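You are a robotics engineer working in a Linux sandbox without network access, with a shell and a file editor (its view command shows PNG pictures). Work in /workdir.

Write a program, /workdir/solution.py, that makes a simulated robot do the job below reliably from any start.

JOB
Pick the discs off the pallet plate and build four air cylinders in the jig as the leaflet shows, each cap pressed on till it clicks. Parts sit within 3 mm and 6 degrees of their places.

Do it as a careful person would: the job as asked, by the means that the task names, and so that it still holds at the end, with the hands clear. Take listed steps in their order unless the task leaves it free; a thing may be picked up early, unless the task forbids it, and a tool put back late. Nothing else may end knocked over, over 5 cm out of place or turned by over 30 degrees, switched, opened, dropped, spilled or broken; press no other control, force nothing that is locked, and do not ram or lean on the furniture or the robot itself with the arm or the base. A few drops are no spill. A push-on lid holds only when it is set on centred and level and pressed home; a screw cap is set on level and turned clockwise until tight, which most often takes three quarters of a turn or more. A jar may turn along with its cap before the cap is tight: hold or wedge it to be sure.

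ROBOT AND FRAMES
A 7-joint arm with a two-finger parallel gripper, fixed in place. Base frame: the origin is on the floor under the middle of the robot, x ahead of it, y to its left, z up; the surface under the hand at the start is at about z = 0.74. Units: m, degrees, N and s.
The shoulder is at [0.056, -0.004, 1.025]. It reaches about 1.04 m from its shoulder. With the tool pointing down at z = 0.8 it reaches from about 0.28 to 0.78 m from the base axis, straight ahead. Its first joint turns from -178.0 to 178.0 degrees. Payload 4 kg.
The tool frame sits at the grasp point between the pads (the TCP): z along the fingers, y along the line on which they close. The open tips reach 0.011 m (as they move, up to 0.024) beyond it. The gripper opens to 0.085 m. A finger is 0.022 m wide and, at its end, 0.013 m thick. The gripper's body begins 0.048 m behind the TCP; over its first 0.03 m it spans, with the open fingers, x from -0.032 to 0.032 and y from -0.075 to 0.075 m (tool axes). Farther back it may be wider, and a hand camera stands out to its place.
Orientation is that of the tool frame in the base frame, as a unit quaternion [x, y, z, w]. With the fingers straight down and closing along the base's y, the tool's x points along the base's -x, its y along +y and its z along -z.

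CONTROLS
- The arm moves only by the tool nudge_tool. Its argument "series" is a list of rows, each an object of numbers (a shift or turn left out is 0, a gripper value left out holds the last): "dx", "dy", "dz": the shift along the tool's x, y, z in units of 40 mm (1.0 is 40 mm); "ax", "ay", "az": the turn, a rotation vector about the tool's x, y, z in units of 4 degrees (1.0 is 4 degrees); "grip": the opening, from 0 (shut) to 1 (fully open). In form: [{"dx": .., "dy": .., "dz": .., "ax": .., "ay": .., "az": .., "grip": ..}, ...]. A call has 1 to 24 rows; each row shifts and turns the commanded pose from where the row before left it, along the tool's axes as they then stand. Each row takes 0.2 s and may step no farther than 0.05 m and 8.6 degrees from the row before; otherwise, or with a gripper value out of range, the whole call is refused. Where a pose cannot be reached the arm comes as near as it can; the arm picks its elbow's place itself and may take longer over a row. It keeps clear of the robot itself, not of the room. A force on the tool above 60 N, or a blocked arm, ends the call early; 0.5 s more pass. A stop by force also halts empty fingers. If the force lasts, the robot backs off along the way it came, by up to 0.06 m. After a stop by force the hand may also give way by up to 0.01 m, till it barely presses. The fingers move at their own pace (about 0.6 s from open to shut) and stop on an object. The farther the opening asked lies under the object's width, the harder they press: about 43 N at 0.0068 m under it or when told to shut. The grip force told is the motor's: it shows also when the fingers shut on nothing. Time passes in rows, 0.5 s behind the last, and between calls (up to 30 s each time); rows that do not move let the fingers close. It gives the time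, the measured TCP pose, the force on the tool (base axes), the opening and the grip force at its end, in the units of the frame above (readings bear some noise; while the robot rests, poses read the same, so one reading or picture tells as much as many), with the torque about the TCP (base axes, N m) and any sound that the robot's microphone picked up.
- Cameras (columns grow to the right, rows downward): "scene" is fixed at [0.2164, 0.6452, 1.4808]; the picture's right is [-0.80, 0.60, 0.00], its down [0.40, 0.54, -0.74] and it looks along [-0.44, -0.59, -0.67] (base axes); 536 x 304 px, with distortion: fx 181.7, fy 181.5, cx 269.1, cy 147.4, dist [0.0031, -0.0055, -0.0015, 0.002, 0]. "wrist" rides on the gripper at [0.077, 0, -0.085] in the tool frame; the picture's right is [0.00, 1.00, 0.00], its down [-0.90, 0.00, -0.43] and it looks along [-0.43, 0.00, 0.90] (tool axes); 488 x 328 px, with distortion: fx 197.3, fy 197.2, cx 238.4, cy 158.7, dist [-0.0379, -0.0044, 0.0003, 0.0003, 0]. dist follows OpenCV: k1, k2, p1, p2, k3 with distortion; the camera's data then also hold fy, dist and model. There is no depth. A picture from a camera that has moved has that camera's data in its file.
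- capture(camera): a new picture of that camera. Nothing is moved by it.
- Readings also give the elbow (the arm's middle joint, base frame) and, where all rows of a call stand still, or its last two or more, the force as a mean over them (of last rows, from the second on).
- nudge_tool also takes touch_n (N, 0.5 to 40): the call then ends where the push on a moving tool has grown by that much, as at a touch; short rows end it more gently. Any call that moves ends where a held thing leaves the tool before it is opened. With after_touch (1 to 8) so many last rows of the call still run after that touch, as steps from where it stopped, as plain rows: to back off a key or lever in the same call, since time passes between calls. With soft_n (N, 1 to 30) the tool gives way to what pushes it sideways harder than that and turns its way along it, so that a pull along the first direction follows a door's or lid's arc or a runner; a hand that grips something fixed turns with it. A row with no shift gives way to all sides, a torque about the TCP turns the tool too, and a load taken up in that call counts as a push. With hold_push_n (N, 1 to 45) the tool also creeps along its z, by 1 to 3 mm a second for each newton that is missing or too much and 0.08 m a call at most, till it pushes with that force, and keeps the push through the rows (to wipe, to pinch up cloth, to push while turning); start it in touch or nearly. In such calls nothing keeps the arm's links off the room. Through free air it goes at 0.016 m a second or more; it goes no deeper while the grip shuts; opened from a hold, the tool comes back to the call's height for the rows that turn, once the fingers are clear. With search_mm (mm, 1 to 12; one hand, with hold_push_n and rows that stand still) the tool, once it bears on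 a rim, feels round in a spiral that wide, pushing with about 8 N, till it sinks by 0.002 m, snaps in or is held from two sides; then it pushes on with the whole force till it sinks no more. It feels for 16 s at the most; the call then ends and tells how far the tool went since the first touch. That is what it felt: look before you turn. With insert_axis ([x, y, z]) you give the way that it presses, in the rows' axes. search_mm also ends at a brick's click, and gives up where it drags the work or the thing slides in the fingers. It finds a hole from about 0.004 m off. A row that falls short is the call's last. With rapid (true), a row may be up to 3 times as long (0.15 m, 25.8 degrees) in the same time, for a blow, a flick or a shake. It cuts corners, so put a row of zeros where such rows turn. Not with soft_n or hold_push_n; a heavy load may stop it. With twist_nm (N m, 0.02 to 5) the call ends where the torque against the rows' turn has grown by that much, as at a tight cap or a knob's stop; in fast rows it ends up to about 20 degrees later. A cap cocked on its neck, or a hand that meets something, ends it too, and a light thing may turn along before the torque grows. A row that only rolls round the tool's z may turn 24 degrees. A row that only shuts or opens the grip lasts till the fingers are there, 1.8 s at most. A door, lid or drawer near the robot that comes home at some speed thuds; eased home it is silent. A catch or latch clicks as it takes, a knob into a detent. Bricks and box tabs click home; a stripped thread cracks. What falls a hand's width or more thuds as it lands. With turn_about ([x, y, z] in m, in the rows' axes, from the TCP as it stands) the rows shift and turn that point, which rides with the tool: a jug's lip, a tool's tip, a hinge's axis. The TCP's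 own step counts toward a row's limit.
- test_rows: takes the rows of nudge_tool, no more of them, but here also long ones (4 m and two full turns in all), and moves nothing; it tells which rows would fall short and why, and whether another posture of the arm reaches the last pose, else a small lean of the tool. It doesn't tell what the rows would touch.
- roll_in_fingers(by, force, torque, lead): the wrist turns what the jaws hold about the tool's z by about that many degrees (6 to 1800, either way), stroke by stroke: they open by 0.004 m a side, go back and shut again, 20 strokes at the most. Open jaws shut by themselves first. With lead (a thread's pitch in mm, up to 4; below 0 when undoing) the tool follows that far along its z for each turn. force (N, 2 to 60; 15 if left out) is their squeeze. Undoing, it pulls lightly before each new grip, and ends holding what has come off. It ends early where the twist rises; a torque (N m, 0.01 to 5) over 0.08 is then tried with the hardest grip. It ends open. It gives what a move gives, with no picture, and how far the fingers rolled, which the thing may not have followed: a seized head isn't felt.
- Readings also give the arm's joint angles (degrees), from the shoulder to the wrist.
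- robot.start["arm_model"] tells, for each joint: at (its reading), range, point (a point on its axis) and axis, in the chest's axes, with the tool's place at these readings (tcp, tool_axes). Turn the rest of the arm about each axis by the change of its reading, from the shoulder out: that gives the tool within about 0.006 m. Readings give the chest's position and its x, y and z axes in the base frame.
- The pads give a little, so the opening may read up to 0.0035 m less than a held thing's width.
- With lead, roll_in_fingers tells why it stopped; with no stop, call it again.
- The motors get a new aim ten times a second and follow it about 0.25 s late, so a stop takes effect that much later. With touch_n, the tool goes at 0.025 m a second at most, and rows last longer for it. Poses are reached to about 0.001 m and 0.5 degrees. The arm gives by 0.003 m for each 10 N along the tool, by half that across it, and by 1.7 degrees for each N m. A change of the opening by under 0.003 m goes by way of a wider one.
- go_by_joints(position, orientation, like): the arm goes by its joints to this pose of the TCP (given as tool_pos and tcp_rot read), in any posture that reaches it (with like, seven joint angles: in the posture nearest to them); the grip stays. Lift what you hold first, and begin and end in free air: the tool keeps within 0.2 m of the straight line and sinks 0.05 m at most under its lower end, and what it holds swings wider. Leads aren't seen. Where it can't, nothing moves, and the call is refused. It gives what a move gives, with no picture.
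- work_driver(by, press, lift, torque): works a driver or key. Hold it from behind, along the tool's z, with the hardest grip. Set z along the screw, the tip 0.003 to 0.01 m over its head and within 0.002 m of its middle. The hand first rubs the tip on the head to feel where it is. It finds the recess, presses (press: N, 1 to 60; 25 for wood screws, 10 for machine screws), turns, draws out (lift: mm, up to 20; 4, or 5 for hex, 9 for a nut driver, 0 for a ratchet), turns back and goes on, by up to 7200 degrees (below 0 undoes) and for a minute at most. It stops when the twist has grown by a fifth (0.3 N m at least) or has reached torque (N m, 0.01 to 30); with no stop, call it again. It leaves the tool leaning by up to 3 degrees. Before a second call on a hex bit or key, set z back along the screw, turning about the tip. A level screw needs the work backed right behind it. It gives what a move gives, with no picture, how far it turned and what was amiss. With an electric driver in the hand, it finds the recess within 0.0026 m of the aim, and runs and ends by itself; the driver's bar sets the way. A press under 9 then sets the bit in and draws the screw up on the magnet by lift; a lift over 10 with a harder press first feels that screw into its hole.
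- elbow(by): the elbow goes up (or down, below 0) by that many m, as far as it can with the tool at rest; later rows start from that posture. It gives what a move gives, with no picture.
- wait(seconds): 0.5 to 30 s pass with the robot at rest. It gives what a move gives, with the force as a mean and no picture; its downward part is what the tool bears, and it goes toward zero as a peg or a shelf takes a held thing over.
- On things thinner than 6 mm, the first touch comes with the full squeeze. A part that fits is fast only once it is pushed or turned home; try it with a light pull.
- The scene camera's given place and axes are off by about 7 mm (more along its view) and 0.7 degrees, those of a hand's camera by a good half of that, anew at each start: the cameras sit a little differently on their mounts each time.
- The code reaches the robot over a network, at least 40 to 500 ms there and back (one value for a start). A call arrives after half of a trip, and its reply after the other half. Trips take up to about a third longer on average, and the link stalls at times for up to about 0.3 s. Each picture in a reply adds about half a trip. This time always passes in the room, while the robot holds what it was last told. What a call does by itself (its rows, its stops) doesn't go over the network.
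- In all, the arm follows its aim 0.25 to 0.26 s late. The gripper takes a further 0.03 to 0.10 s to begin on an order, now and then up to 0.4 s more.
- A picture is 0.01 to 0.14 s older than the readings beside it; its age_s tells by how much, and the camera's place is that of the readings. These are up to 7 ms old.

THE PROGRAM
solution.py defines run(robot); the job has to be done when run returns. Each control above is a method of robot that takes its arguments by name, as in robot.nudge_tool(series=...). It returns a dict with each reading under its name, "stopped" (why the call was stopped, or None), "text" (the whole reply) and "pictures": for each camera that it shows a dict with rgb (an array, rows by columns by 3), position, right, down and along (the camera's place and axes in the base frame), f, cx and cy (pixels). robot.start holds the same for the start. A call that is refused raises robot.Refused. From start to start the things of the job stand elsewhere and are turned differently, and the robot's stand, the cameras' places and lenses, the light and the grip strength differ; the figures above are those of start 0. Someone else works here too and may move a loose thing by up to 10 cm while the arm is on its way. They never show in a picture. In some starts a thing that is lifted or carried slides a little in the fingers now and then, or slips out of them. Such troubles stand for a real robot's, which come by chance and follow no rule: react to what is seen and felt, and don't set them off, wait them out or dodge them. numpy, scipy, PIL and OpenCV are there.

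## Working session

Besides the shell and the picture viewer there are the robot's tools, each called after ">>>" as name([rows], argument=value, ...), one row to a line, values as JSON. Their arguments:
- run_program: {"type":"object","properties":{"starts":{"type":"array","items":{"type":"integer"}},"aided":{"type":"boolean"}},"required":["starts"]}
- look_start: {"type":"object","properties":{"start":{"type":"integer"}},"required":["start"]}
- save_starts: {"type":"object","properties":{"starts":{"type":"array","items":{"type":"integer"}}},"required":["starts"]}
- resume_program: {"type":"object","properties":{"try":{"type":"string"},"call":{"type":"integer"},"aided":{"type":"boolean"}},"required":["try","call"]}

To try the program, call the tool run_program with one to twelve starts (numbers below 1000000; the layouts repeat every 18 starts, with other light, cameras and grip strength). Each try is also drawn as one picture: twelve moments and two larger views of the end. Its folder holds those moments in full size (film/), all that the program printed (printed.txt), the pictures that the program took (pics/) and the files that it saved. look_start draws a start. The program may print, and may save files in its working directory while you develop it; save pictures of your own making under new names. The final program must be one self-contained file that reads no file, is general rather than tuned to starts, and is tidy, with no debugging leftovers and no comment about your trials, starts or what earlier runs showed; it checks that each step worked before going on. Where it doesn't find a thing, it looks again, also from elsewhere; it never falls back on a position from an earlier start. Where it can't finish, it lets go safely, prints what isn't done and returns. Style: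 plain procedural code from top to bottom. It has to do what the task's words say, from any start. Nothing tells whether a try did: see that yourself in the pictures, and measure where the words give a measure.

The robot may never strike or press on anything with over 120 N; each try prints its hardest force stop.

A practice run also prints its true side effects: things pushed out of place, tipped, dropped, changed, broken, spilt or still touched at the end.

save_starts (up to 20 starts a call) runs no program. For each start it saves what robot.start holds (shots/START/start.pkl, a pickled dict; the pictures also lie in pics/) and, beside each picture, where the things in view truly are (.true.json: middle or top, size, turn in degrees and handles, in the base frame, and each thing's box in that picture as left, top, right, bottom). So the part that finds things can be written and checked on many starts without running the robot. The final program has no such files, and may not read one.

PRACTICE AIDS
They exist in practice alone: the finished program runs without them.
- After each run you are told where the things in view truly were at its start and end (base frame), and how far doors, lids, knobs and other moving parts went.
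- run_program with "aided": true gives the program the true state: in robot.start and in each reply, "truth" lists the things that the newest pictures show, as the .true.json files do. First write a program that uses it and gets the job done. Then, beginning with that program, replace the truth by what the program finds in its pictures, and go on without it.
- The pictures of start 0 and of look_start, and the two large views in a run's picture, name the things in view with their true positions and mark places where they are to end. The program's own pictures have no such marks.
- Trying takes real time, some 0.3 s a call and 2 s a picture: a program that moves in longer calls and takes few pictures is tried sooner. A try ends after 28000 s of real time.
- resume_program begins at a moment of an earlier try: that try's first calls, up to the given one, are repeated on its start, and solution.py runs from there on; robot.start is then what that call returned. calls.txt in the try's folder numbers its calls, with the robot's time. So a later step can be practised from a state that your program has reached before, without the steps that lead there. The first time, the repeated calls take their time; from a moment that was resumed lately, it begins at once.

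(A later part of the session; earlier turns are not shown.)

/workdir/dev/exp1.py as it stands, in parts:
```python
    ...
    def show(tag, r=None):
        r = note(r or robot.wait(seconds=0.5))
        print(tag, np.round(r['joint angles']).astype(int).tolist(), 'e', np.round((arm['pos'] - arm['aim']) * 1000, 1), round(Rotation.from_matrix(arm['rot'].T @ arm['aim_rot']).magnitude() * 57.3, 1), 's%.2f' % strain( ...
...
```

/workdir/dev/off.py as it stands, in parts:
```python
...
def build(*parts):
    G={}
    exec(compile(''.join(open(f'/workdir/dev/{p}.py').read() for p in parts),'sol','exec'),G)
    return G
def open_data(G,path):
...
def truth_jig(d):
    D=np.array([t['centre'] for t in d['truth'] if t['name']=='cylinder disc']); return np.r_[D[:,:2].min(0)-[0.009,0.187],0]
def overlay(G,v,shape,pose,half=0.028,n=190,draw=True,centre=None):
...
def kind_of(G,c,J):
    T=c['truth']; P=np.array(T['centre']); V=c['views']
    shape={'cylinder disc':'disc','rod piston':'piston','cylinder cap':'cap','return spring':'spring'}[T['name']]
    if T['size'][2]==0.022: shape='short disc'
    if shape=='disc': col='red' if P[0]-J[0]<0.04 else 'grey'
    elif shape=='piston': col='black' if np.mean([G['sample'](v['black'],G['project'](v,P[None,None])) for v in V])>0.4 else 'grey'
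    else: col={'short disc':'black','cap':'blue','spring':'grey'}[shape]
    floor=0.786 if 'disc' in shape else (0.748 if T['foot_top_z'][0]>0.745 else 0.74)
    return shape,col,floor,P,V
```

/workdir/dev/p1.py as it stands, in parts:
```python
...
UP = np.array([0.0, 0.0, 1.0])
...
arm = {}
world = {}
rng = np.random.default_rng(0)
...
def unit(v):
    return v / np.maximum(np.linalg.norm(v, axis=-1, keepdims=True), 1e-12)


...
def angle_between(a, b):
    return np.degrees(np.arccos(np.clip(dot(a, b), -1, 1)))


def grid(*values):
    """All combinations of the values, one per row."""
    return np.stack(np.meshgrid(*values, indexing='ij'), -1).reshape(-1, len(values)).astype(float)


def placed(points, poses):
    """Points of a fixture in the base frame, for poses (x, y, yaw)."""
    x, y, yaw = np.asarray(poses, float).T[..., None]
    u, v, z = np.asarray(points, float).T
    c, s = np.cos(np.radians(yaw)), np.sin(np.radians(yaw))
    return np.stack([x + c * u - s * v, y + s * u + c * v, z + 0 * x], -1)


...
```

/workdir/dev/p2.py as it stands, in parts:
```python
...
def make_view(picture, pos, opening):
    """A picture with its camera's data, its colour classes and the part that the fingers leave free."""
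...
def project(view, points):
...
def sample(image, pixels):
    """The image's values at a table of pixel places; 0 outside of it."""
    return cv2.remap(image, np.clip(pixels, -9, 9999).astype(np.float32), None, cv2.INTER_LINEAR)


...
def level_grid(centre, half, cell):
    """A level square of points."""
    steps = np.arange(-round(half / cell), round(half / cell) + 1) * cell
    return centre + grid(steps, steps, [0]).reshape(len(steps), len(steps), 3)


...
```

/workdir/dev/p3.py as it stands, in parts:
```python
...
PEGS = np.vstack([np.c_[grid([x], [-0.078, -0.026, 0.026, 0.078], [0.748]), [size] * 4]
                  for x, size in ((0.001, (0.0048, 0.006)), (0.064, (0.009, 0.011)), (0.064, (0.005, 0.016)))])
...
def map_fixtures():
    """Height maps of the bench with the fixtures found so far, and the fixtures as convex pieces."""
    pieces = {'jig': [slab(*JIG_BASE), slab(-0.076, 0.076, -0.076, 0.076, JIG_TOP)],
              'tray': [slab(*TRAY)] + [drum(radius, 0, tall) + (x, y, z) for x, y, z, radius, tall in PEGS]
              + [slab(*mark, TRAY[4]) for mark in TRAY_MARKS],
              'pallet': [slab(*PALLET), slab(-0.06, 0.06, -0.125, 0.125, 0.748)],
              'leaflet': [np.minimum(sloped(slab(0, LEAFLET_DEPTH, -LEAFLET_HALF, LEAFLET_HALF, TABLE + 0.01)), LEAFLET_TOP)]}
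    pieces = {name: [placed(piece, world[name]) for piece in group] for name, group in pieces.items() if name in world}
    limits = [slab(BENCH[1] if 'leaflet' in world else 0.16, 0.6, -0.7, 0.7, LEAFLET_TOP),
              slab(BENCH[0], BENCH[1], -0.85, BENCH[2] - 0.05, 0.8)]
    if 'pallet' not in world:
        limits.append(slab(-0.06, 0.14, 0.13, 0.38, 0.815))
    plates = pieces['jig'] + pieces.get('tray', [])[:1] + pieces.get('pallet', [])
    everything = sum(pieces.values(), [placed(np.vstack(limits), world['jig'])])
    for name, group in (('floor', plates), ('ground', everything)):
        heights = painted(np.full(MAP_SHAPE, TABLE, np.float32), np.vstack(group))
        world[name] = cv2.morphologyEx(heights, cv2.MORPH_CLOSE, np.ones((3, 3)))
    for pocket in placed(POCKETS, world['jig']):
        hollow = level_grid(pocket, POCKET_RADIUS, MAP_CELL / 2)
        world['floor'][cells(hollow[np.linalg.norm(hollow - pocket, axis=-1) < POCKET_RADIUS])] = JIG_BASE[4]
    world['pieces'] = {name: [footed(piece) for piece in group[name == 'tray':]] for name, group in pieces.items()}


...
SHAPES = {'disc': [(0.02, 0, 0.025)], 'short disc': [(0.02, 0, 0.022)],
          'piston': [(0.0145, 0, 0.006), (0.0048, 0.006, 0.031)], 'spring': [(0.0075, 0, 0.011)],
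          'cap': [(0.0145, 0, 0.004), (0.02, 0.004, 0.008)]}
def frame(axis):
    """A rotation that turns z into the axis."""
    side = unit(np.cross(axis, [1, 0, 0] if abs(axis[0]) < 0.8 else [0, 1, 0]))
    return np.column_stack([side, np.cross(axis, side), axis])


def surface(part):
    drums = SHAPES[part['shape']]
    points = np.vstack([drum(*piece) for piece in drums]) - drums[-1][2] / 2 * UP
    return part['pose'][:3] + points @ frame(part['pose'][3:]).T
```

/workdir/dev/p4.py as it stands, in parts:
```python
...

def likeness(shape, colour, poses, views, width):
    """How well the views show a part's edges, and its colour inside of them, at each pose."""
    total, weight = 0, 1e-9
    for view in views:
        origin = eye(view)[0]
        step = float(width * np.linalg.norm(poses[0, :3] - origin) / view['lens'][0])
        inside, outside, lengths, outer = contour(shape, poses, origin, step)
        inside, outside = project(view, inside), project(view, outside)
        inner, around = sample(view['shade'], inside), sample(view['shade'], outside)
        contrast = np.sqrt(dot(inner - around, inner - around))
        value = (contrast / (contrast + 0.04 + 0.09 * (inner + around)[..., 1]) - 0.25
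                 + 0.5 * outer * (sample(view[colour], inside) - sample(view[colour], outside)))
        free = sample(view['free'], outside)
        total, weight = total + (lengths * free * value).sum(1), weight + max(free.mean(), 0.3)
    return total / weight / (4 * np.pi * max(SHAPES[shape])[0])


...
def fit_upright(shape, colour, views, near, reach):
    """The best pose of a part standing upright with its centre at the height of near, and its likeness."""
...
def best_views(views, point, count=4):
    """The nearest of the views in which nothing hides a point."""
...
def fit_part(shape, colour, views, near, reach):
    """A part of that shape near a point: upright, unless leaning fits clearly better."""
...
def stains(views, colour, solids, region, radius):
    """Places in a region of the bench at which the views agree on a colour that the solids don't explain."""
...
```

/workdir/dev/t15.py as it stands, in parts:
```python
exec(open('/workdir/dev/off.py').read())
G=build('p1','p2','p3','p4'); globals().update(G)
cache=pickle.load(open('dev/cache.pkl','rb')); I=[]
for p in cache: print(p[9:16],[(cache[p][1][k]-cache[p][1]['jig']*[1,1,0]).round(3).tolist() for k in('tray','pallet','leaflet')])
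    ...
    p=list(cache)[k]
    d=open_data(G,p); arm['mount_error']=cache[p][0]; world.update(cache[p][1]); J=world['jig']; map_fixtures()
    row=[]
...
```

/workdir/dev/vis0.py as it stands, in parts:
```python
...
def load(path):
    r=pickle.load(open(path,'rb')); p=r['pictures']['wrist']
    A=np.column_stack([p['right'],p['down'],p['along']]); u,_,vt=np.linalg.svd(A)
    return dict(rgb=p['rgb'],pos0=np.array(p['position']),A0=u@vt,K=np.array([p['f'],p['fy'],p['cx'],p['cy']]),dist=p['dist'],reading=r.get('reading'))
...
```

View /workdir/v/x.png

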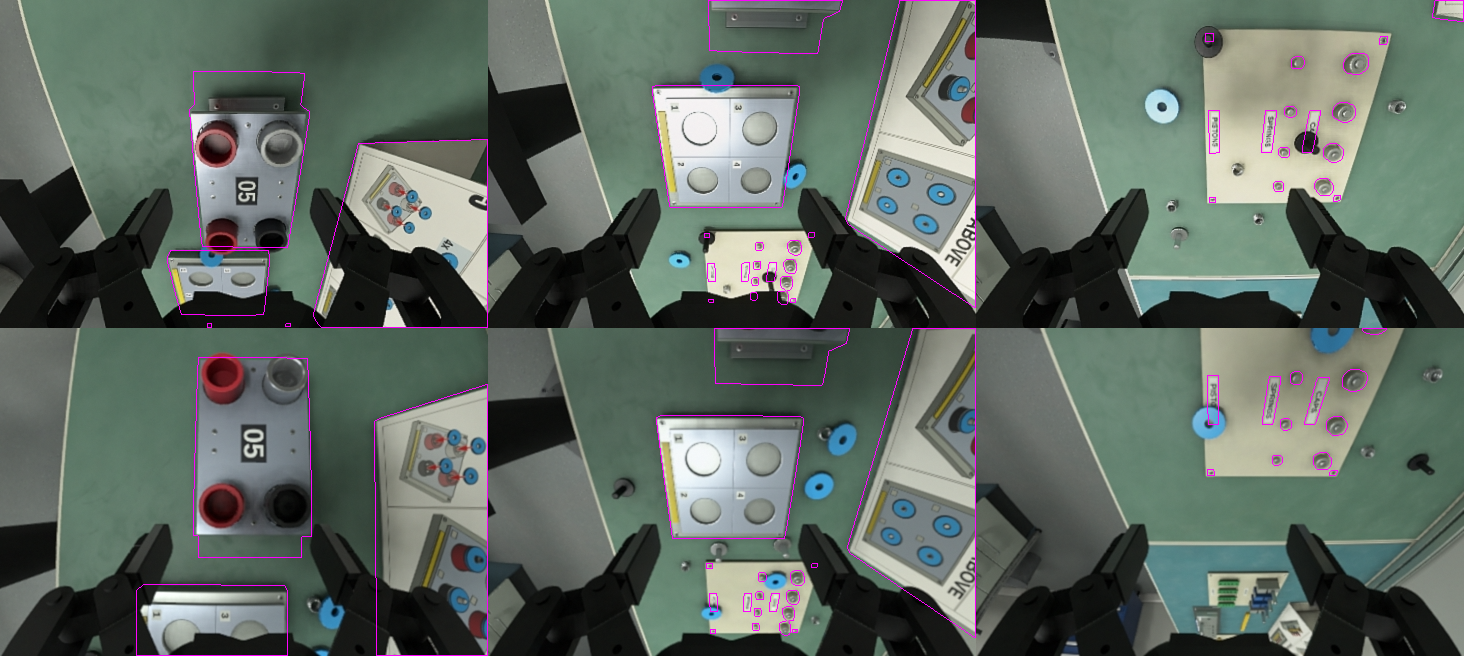

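```bash
cd /workdir && sed -i "s/slab(-0.06, 0.06, -0.125, 0.125, 0.748)/slab(-0.05, 0.05, -0.115, 0.115, 0.748)/" dev/p3.py && cat > dev/p5.py <<'E'


NESTS = grid([-0.031, 0.031], [-0.063, 0.063], [0.786])


def height(shape):
    return SHAPES[shape][-1][2]


def tint(shape, pose, views):
    """Whether a disc or piston at that pose is red, black or silver."""
    radius, low, high = SHAPES[shape][0]
    ring = pose[:3] + (0.7 * radius * RING + (low + high - height(shape)) / 2 * UP) @ frame(pose[3:]).T
    tones = np.vstack([sample(view['tone'], project(view, ring[None]))[0] for view in views])
    red, green, _ = np.median(tones[tones[:, 1] > 0], 0)
    return 'red' if red - green > 0.35 else 'black' if green < 4.3 else 'silver'


def overlap(part, other):
    """Whether two parts can't both be there."""
    reach = max(SHAPES[part['shape']][0][0], SHAPES[other['shape']][0][0])
    return np.linalg.norm(part['pose'][:2] - other['pose'][:2]) < reach


def nested_discs(views, region):
    """The discs that stand in the pallet's nests."""
    found = []
    for nest in placed(NESTS, world['pallet']):
        close = best_views(views, nest + 0.02 * UP)
        if close and (region[0] < nest[:2]).all() and (nest[:2] < region[1]).all():
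            colour = tint('disc', np.r_[nest + 0.012 * UP, UP], close)
            shape = 'short disc' if colour == 'black' else 'disc'
            pose, value = fit_upright(shape, CUES[colour], close, nest + height(shape) / 2 * UP, 0.006)
            found.append({'shape': shape, 'colour': colour, 'pose': pose, 'likeness': value})
    return found


CUES = {'red': 'red', 'black': 'black', 'silver': 'odd', 'blue': 'blue'}


def find_parts(views, region):
    """Replace what is known of the loose parts in a region by what the views show."""
    low, high = np.array(region)
    parts = [part for part in world['parts'] if 'built' in part
             or (part['pose'][:2] < low + 0.01).any() or (part['pose'][:2] > high - 0.01).any()]

    def add(candidates, least):
        for part in sorted(candidates, key=lambda part: -part['likeness']):
            if part['likeness'] > least and not any(overlap(part, other) for other in parts):
                parts.append(part)

    def spots(cue, fixtures, radius):
        solids = [piece for name in fixtures for piece in world['pieces'][name]] + [surface(part)[::7] for part in parts]
        return [(spot, share, best_views(views, spot)) for spot, share in stains(views, cue, solids, region, radius)
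                if best_views(views, spot)]

    add(nested_discs(views, region), 0.2)
    add([fit_part('cap', 'blue', close, spot, 0.008) for spot, _, close in spots('blue', ['leaflet'], 0.02)], 0.2)
    candidates = []
    for spot, share, close in spots('odd', world['pieces'], 0.008):
        if np.linalg.norm(placed(PEGS[:, :3], world['tray'])[:, :2] - spot[:2], axis=1).min() < 0.006:
            continue
        piston = fit_part('piston', 'odd', close, spot, 0.008)
        candidates.append({**piston, 'colour': tint('piston', piston['pose'], close), 'share': share})
        if share > 0.68 and piston['likeness'] < 0.3:
            candidates.append({**fit_part('spring', 'odd', close, spot, 0.005), 'colour': 'silver', 'share': share})
    add(candidates, 0.2)
    world['parts'] = parts
E
cat > dev/t17.py <<'E'
exec(open('/workdir/dev/off.py').read())
G=build('p1','p2','p3','p4','p5'); globals().update(G)
cache=pickle.load(open('dev/cache.pkl','rb')); I=[]
NM={'cylinder disc':'disc','rod piston':'piston','cylinder cap':'cap','return spring':'spring'}
def rep(parts,TT,J,only=None):
    o=[]
    for q in parts:
        C=[t for t in TT if NM[t['name']] in q['shape']]; k=[np.linalg.norm(t['centre']-q['pose'][:3]) for t in C]; T=C[np.argmin(k)]
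        ok=min(k)<0.012
        if only and ok and not only(q,min(k)): continue
        o.append('%s%s%s %d%s %s'%('' if ok else '!',q['colour'][0],q['shape'][0].upper(),q['likeness']*100,'/%d'%(q['share']*100) if 'share' in q else '',('%.1f'%(min(k)*1e3)+('T%d:%d'%(T['tilt'],angle_between(q['pose'][3:],UP)) if T['tilt'] or q['pose'][5]<1 else '')) if ok else '(%d,%d)T%d'%(*((q['pose'][:2]-J[:2])*1e3),angle_between(q['pose'][3:],UP))))
    return ' | '.join(o)
for p in list(cache)[int(sys.argv[1]):int(sys.argv[2])]:
    d=open_data(G,p); arm['mount_error']=cache[p][0]; world.update(cache[p][1]); map_fixtures(); J=world['jig']; world['parts']=[]
    V=[make_view(*v['source']) for v in d['survey']+d['cal']]; R=(J[:2]+[-.2,-.55],J[:2]+[.42,.4]); t=time.time()
    TT=[x for x in d['truth'] if x['name'] in NM]
    if sys.argv[3]=='s':
        find_parts(V,R); print(p[9:16],'%.0fs'%(time.time()-t),rep(world['parts'],TT,J))
    else:
        o=[]
        for c in d['close']:
            if 'cap' in c['truth']['name']: continue
            V=[make_view(*v['source']) for v in c['views']]; P=np.array(c['truth']['centre'][:2]); world['parts']=[]
            find_parts(V,(P-0.06,P+0.06))
            if not any(NM[c['truth']['name']] in q['shape'] and np.linalg.norm(q['pose'][:2]-P)<0.01 for q in world['parts']): o.append('MISS '+c['truth']['name'])
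            o.append(rep(world['parts'],TT,J,lambda q,e:np.linalg.norm(q['pose'][:2]-P)<0.01))
        print(p[9:16],'%.0fs'%(time.time()-t),' | '.join(o))
E
(OMP_NUM_THREADS=1 python3 dev/t17.py 0 5 c > v/a.txt 2>&1 &  OMP_NUM_THREADS=1 python3 dev/t17.py 5 9 c > v/b.txt 2>&1; wait); cat v/a.txt v/b.txt
```

```text
start30 13s sS 39/84 0.7 | bS 45 0.3 | !rP 20/54 (2,177)T15 | rD 52 0.8 | rD 50 1.1 | sD 25 0.6 | !rP 27/48 (8,315)T37 | sS 42/80 0.7 | sS 22/85 2.4T90:0 | sS 32/82 0.5 | sP 31/38 0.6 | sP 25/60 0.9T33:30 | bP 35/69 0.7 | bP 43/76 1.0T0:1
start31 10s bP 31/56 0.9 | sS 38/79 0.7 | bS 45 0.7 | rD 49 0.9 | rD 54 0.8 | sD 28 0.7 | sP 29/40 0.5 | sS 41/74 1.7T0:5 | sP 36/43 0.6 | bP 32/62 0.8 | sS 27/83 1.8T35:45 | MISS return spring | 
start32 8s sS 32/80 1.0 | sS 35/82 0.8 | sS 34/82 0.9 | sP 30/43 0.9T0:1 | bP 32/65 0.7 | bP 38/71 0.8 | sS 37/73 0.7
start35 11s bS 44 0.5 | rD 54 0.6 | rD 52 0.6 | sD 22 0.8 | sS 39/80 0.6 | bP 26/67 0.5 | sS 29/72 0.6 | sS 32/79 0.7 | sP 26/46 1.0 | MISS return spring |  | MISS rod piston |  | sP 27/43 1.0
start38 13s sS 34/83 0.6 | bP 35/71 0.8 | sS 37/75 0.8 | sP 24/42 0.6 | sS 33/74 0.5 | sP 29/51 0.8 | sS 23/83 1.6T90:0 | bP 32/79 0.8 | bS 39 0.3 | rD 47 0.9 | rD 42 1.0 | sD 26 1.3
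start40 9s bS 41 0.7 | rD 53 0.7 | rD 53 0.7 | MISS cylinder disc |  | bP 34/69 0.7 | sS 30/84 0.6 | sS 39/74 0.7 | sP 28/60 0.8 | sS 34/84 0.6 | sS 26/72 0.5 | MISS rod piston |  | bP 33/67 0.6
start42 10s bS 44 0.8 | rD 51 0.7 | rD 52 0.6 | sD 25 0.6 | MISS rod piston |  | sS 37/85 1.1 | bP 45/64 0.5 | sS 36/80 0.9 | sS 38/80 0.7 | sP 35/48 0.5 | sS 38/72 0.7 | bP 40/71 0.7
start44 10s sS 31/74 0.6 | sP 31/46 0.8 | sP 29/50 0.9 | sS 31/83 0.6 | sS 38/82 1.0 | sS 32/81 0.6 | bP 39/77 0.5 | bP 33/72 0.8 | rD 48 0.5 | bS 41 0.1 | !rP 29/41 (9,161)T37 | bS 25 1.0 | rD 49 0.6
start47 7s bS 47 0.4 | rD 51 0.6 | rD 47 1.0 | bS 26 1.6 | sP 26/44 0.6 | sS 34/83 0.6 | MISS rod piston |  | sS 30/77 0.9 | sP 30/50 0.7 | bP 35/70 0.8 | sS 35/82 0.8 | sS 32/81 0.9
```

```bash
cd /workdir && cat > dev/t18.py <<'E'
exec(open('/workdir/dev/off.py').read())
G=build('p1','p2','p3','p4','p5'); globals().update(G)
cache=pickle.load(open('dev/cache.pkl','rb')); I=[]
NM={'cylinder disc':'disc','rod piston':'piston','cylinder cap':'cap','return spring':'spring'}
for p in list(cache):
    d=open_data(G,p); arm['mount_error']=cache[p][0]; world.update(cache[p][1]); map_fixtures(); J=world['jig']; world['parts']=[]; n=0; o=[]
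    for c in d['close']:
        T=c['truth']; P=np.array(T['centre']); V=c['views']; s=NM[T['name']]
        if s in('disc','piston'):
            ring=P+0.7*SHAPES[s][0][0]*RING-(0.0125*UP if s=='piston' else 0)
            t=np.vstack([sample(v['tone'],project(v,ring[None]))[0] for v in V])
            if np.median(t[:,0]-t[:,1])<0.35: o.append('%s%.2f/%.2f'%(s[0] if T['size'][2]!=0.022 else 'b',np.median(t[:,1]),np.percentile(t[:,1],75)))
        if s=='spring' and (T['tilt']>0 or (n==0 and p[14:16] in('30','35','38'))):
            n+=T['tilt']==0; print(p[9:16],T['tilt'],end='; ')
            I.append(np.hstack([overlay(G,v,s,np.r_[P,UP],half=0.02,n=160,draw=False) for v in V])[...,::-1])
    print(sorted(o))
while len(I)%3: I.append(I[0]*0)
cv2.imwrite('v/x.png',np.vstack([np.hstack(I[k:k+3]) for k in range(0,len(I),3)]))
E
python3 dev/t18.py
```

```text
start30 0; start30 90; ['b3.50/3.99', 'd4.30/4.54', 'p4.05/4.37', 'p4.13/4.17', 'p4.89/4.97', 'p5.07/5.46']
start31 35; ['b3.48/3.82', 'd4.48/4.73', 'p3.84/3.98', 'p3.85/3.91', 'p5.00/5.58', 'p5.03/5.31']
['p3.92/3.97', 'p3.93/3.98', 'p4.78/4.86']
start35 0; start35 90; ['b3.47/3.98', 'd4.39/4.51', 'p4.13/4.46', 'p4.46/4.86', 'p4.95/5.19', 'p4.98/5.45']
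start38 0; start38 90; ['b2.87/3.65', 'd4.19/4.68', 'p3.73/4.15', 'p3.81/3.98', 'p4.76/4.94', 'p4.81/5.36']
['b3.33/3.94', 'd4.51/4.95', 'p3.79/4.03', 'p3.83/4.22', 'p4.77/4.86', 'p4.80/5.31']
['b3.30/3.98', 'd4.36/4.53', 'p4.00/4.57', 'p4.09/4.55', 'p4.89/5.11', 'p4.92/5.44']
['b3.21/3.64', 'd4.19/4.62', 'p3.86/3.94', 'p3.87/4.28', 'p4.75/4.95', 'p4.82/5.27']
['b3.34/3.93', 'd4.20/4.47', 'p3.88/4.11', 'p4.90/5.40', 'p5.07/5.31', 'p5.32/5.35']
```

View /workdir/v/x.png

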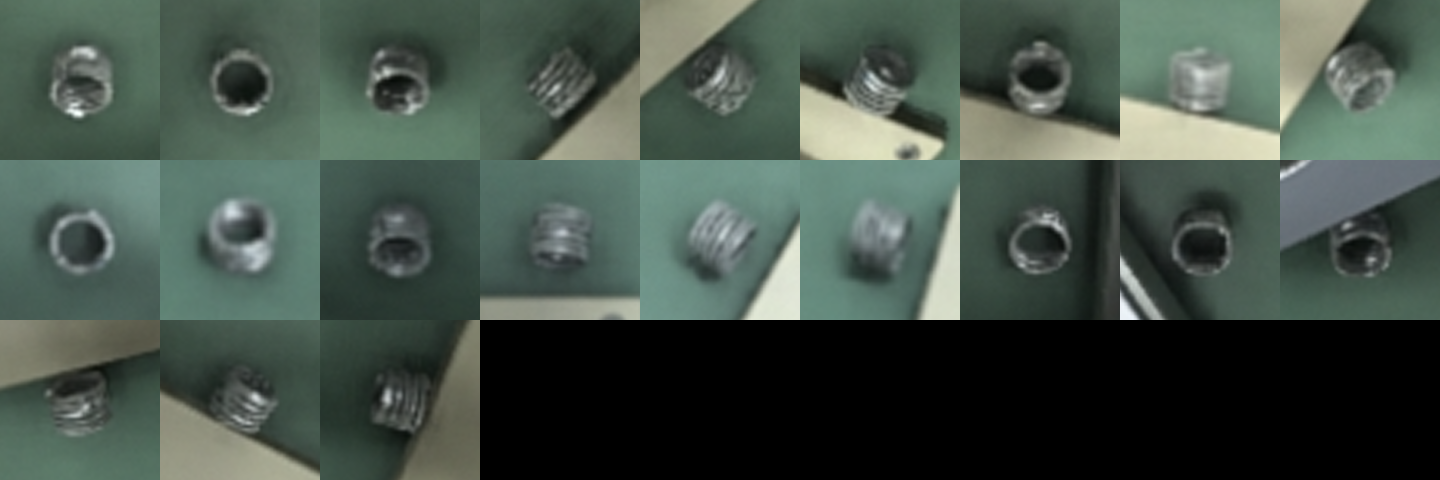

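```bash
cd /workdir && cat > dev/t19.py <<'E'
exec(open('/workdir/dev/off.py').read())
G=build('p1','p2','p3','p4','p5'); globals().update(G)
cache=pickle.load(open('dev/cache.pkl','rb')); I=[]
def coil_axis(views, centre, half=0.004):
    axes = unit(rng.normal(size=(3000, 3))); axes*=np.sign(axes[:,2:]); total=0; C=[]
    for view in views:
        origin, cam = eye(view); sight = unit(centre - origin); F = frame(sight)
        pts = centre + (level_grid(np.zeros(3), 0.007, 0.00035)) @ F.T
        patch = sample(view['tone'], project(view, pts))[..., 1]
        du, dv = np.gradient(patch)
        w = np.exp(-(np.linalg.norm(pts - centre, axis=-1) / half) ** 2)
        z = (du + 1j * dv); z = z / (np.abs(z) + 0.02)
        c = (w * z ** 2).sum() / w.sum(); C.append(abs(c))
        a = axes @ F; e = (a[:, 0] + 1j * a[:, 1]) ** 2
        total = total + np.abs(c - 0.5 * e) ** 2
    k = total.argmin()
    return axes[k], C, total[k]
for p in list(cache):
    d=open_data(G,p); arm['mount_error']=cache[p][0]; world.update(cache[p][1]); map_fixtures(); J=world['jig']; world['parts']=[]; n=0; o=[]
    for c in d['close']:
        T=c['truth']; P=np.array(T['centre']); V=c['views']
        if 'spring' in T['name']:
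            a,C,r=coil_axis(V,P); o.append('T%d(%d): %d az%d %s'%(T['tilt'],T['turn_deg'] if 'turn_deg' in T else 0,angle_between(a,UP),np.degrees(np.arctan2(a[1],a[0])),np.round(C,2)))
    print(p[9:16],' | '.join(o))
print(T)
E
python3 dev/t19.py
```

```text
start30 T0(0): 10 az-9 [0.25 0.23 0.28] | T0(0): 6 az-29 [0.16 0.24 0.29] | T90(0): 21 az157 [0.1  0.17 0.14] | T0(0): 6 az-136 [0.22 0.1  0.2 ]
start31 T0(0): 5 az10 [0.24 0.19 0.23] | T0(0): 9 az-11 [0.05 0.23 0.24] | T35(0): 22 az157 [0.21 0.02 0.12] | T0(0): 5 az66 [0.11 0.13 0.08]
start32 T0(0): 9 az42 [0.15 0.15 0.21] | T0(0): 8 az29 [0.15 0.19 0.23] | T0(0): 2 az42 [0.07 0.09 0.28] | T0(0): 12 az-132 [0.15 0.19 0.18]
start35 T0(0): 3 az-155 [0.14 0.13 0.2 ] | T0(0): 5 az-169 [0.09 0.22 0.19] | T0(0): 7 az-158 [0.25 0.12 0.26] | T90(0): 10 az150 [0.04 0.04 0.13]
start38 T0(0): 3 az-125 [0.09 0.32 0.24] | T0(0): 10 az-102 [0.06 0.28 0.24] | T0(0): 3 az-124 [0.12 0.17 0.25] | T90(0): 21 az-100 [0.23 0.07 0.08]
start40 T0(0): 10 az-148 [0.17 0.18 0.23] | T0(0): 8 az-155 [0.12 0.29 0.16] | T0(0): 11 az24 [0.07 0.26 0.17] | T0(0): 9 az143 [0.12 0.09 0.19]
start42 T0(0): 13 az3 [0.13 0.27 0.32] | T0(0): 2 az-165 [0.19 0.15 0.28] | T0(0): 3 az-103 [0.16 0.21 0.25] | T0(0): 3 az-148 [0.13 0.22 0.24]
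start44 T0(0): 2 az164 [0.12 0.2  0.19] | T0(0): 4 az-159 [0.17 0.11 0.25] | T0(0): 6 az54 [0.18 0.14 0.17] | T0(0): 36 az164 [0.15 0.04 0.09]
start47 T0(0): 5 az-74 [0.29 0.3  0.24] | T0(0): 2 az-22 [0.09 0.06 0.25] | T0(0): 3 az-170 [0.15 0.14 0.28] | T0(0): 3 az-95 [0.27 0.13 0.23]
{'name': 'return spring', 'centre': [0.408, 0.07, 0.745], 'size': [0.015, 0.015, 0.011], 'yaw': -43.0, 'tilt': 0, 'foot_top_z': [0.74, 0.751]}
```

```bash
cd /workdir && python3 - <<'E'
p=open('dev/t19.py').read()
a=p.index("        patch ="); b=p.index("        a = axes @ F")
p=p[:a]+'''        g = np.log(view['rgb'][..., 1].astype(np.float32) + 12); g = g - cv2.GaussianBlur(g, (0, 0), float(sys.argv[1]))
        patch = cv2.remap(g, project(view, pts).astype(np.float32), None, cv2.INTER_CUBIC)
        du, dv = np.gradient(patch)
        w = np.exp(-(np.linalg.norm(pts - centre, axis=-1) / half) ** 2)
        z = (du + 1j * dv); z = z / (np.abs(z) + 0.3*np.abs(z).mean())
        c = (w * z ** 2).sum() / (w*np.abs(z)**2).sum(); C.append(abs(c))
'''+p[b:]
p=p.replace("0.5 * e","0.7 * e").replace("print(T)","")
open('dev/t19.py','w').write(p)
E
python3 dev/t19.py 1.0 | grep -E "T90|T35|start44"
```

```text
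start30 T0(0): 1 az-10 [0.41 0.08 0.45] | T0(0): 7 az-40 [0.24 0.26 0.52] | T90(0): 87 az-88 [0.65 0.47 0.49] | T0(0): 12 az63 [0.15 0.35 0.5 ]
start31 T0(0): 10 az27 [0.48 0.11 0.55] | T0(0): 10 az16 [0.   0.42 0.44] | T35(0): 18 az23 [0.36 0.27 0.29] | T0(0): 10 az11 [0.3  0.27 0.21]
start35 T0(0): 9 az18 [0.06 0.43 0.5 ] | T0(0): 5 az62 [0.11 0.31 0.35] | T0(0): 4 az-94 [0.52 0.3  0.33] | T90(0): 76 az171 [0.52 0.63 0.34]
start38 T0(0): 9 az-3 [0.27 0.21 0.47] | T0(0): 7 az18 [0.32 0.18 0.37] | T0(0): 8 az5 [0.39 0.43 0.39] | T90(0): 85 az-87 [0.45 0.45 0.59]
start44 T0(0): 9 az-1 [0.26 0.59 0.54] | T0(0): 6 az31 [0.21 0.32 0.49] | T0(0): 14 az20 [0.31 0.47 0.5 ] | T0(0): 11 az32 [0.35 0.25 0.36]
```

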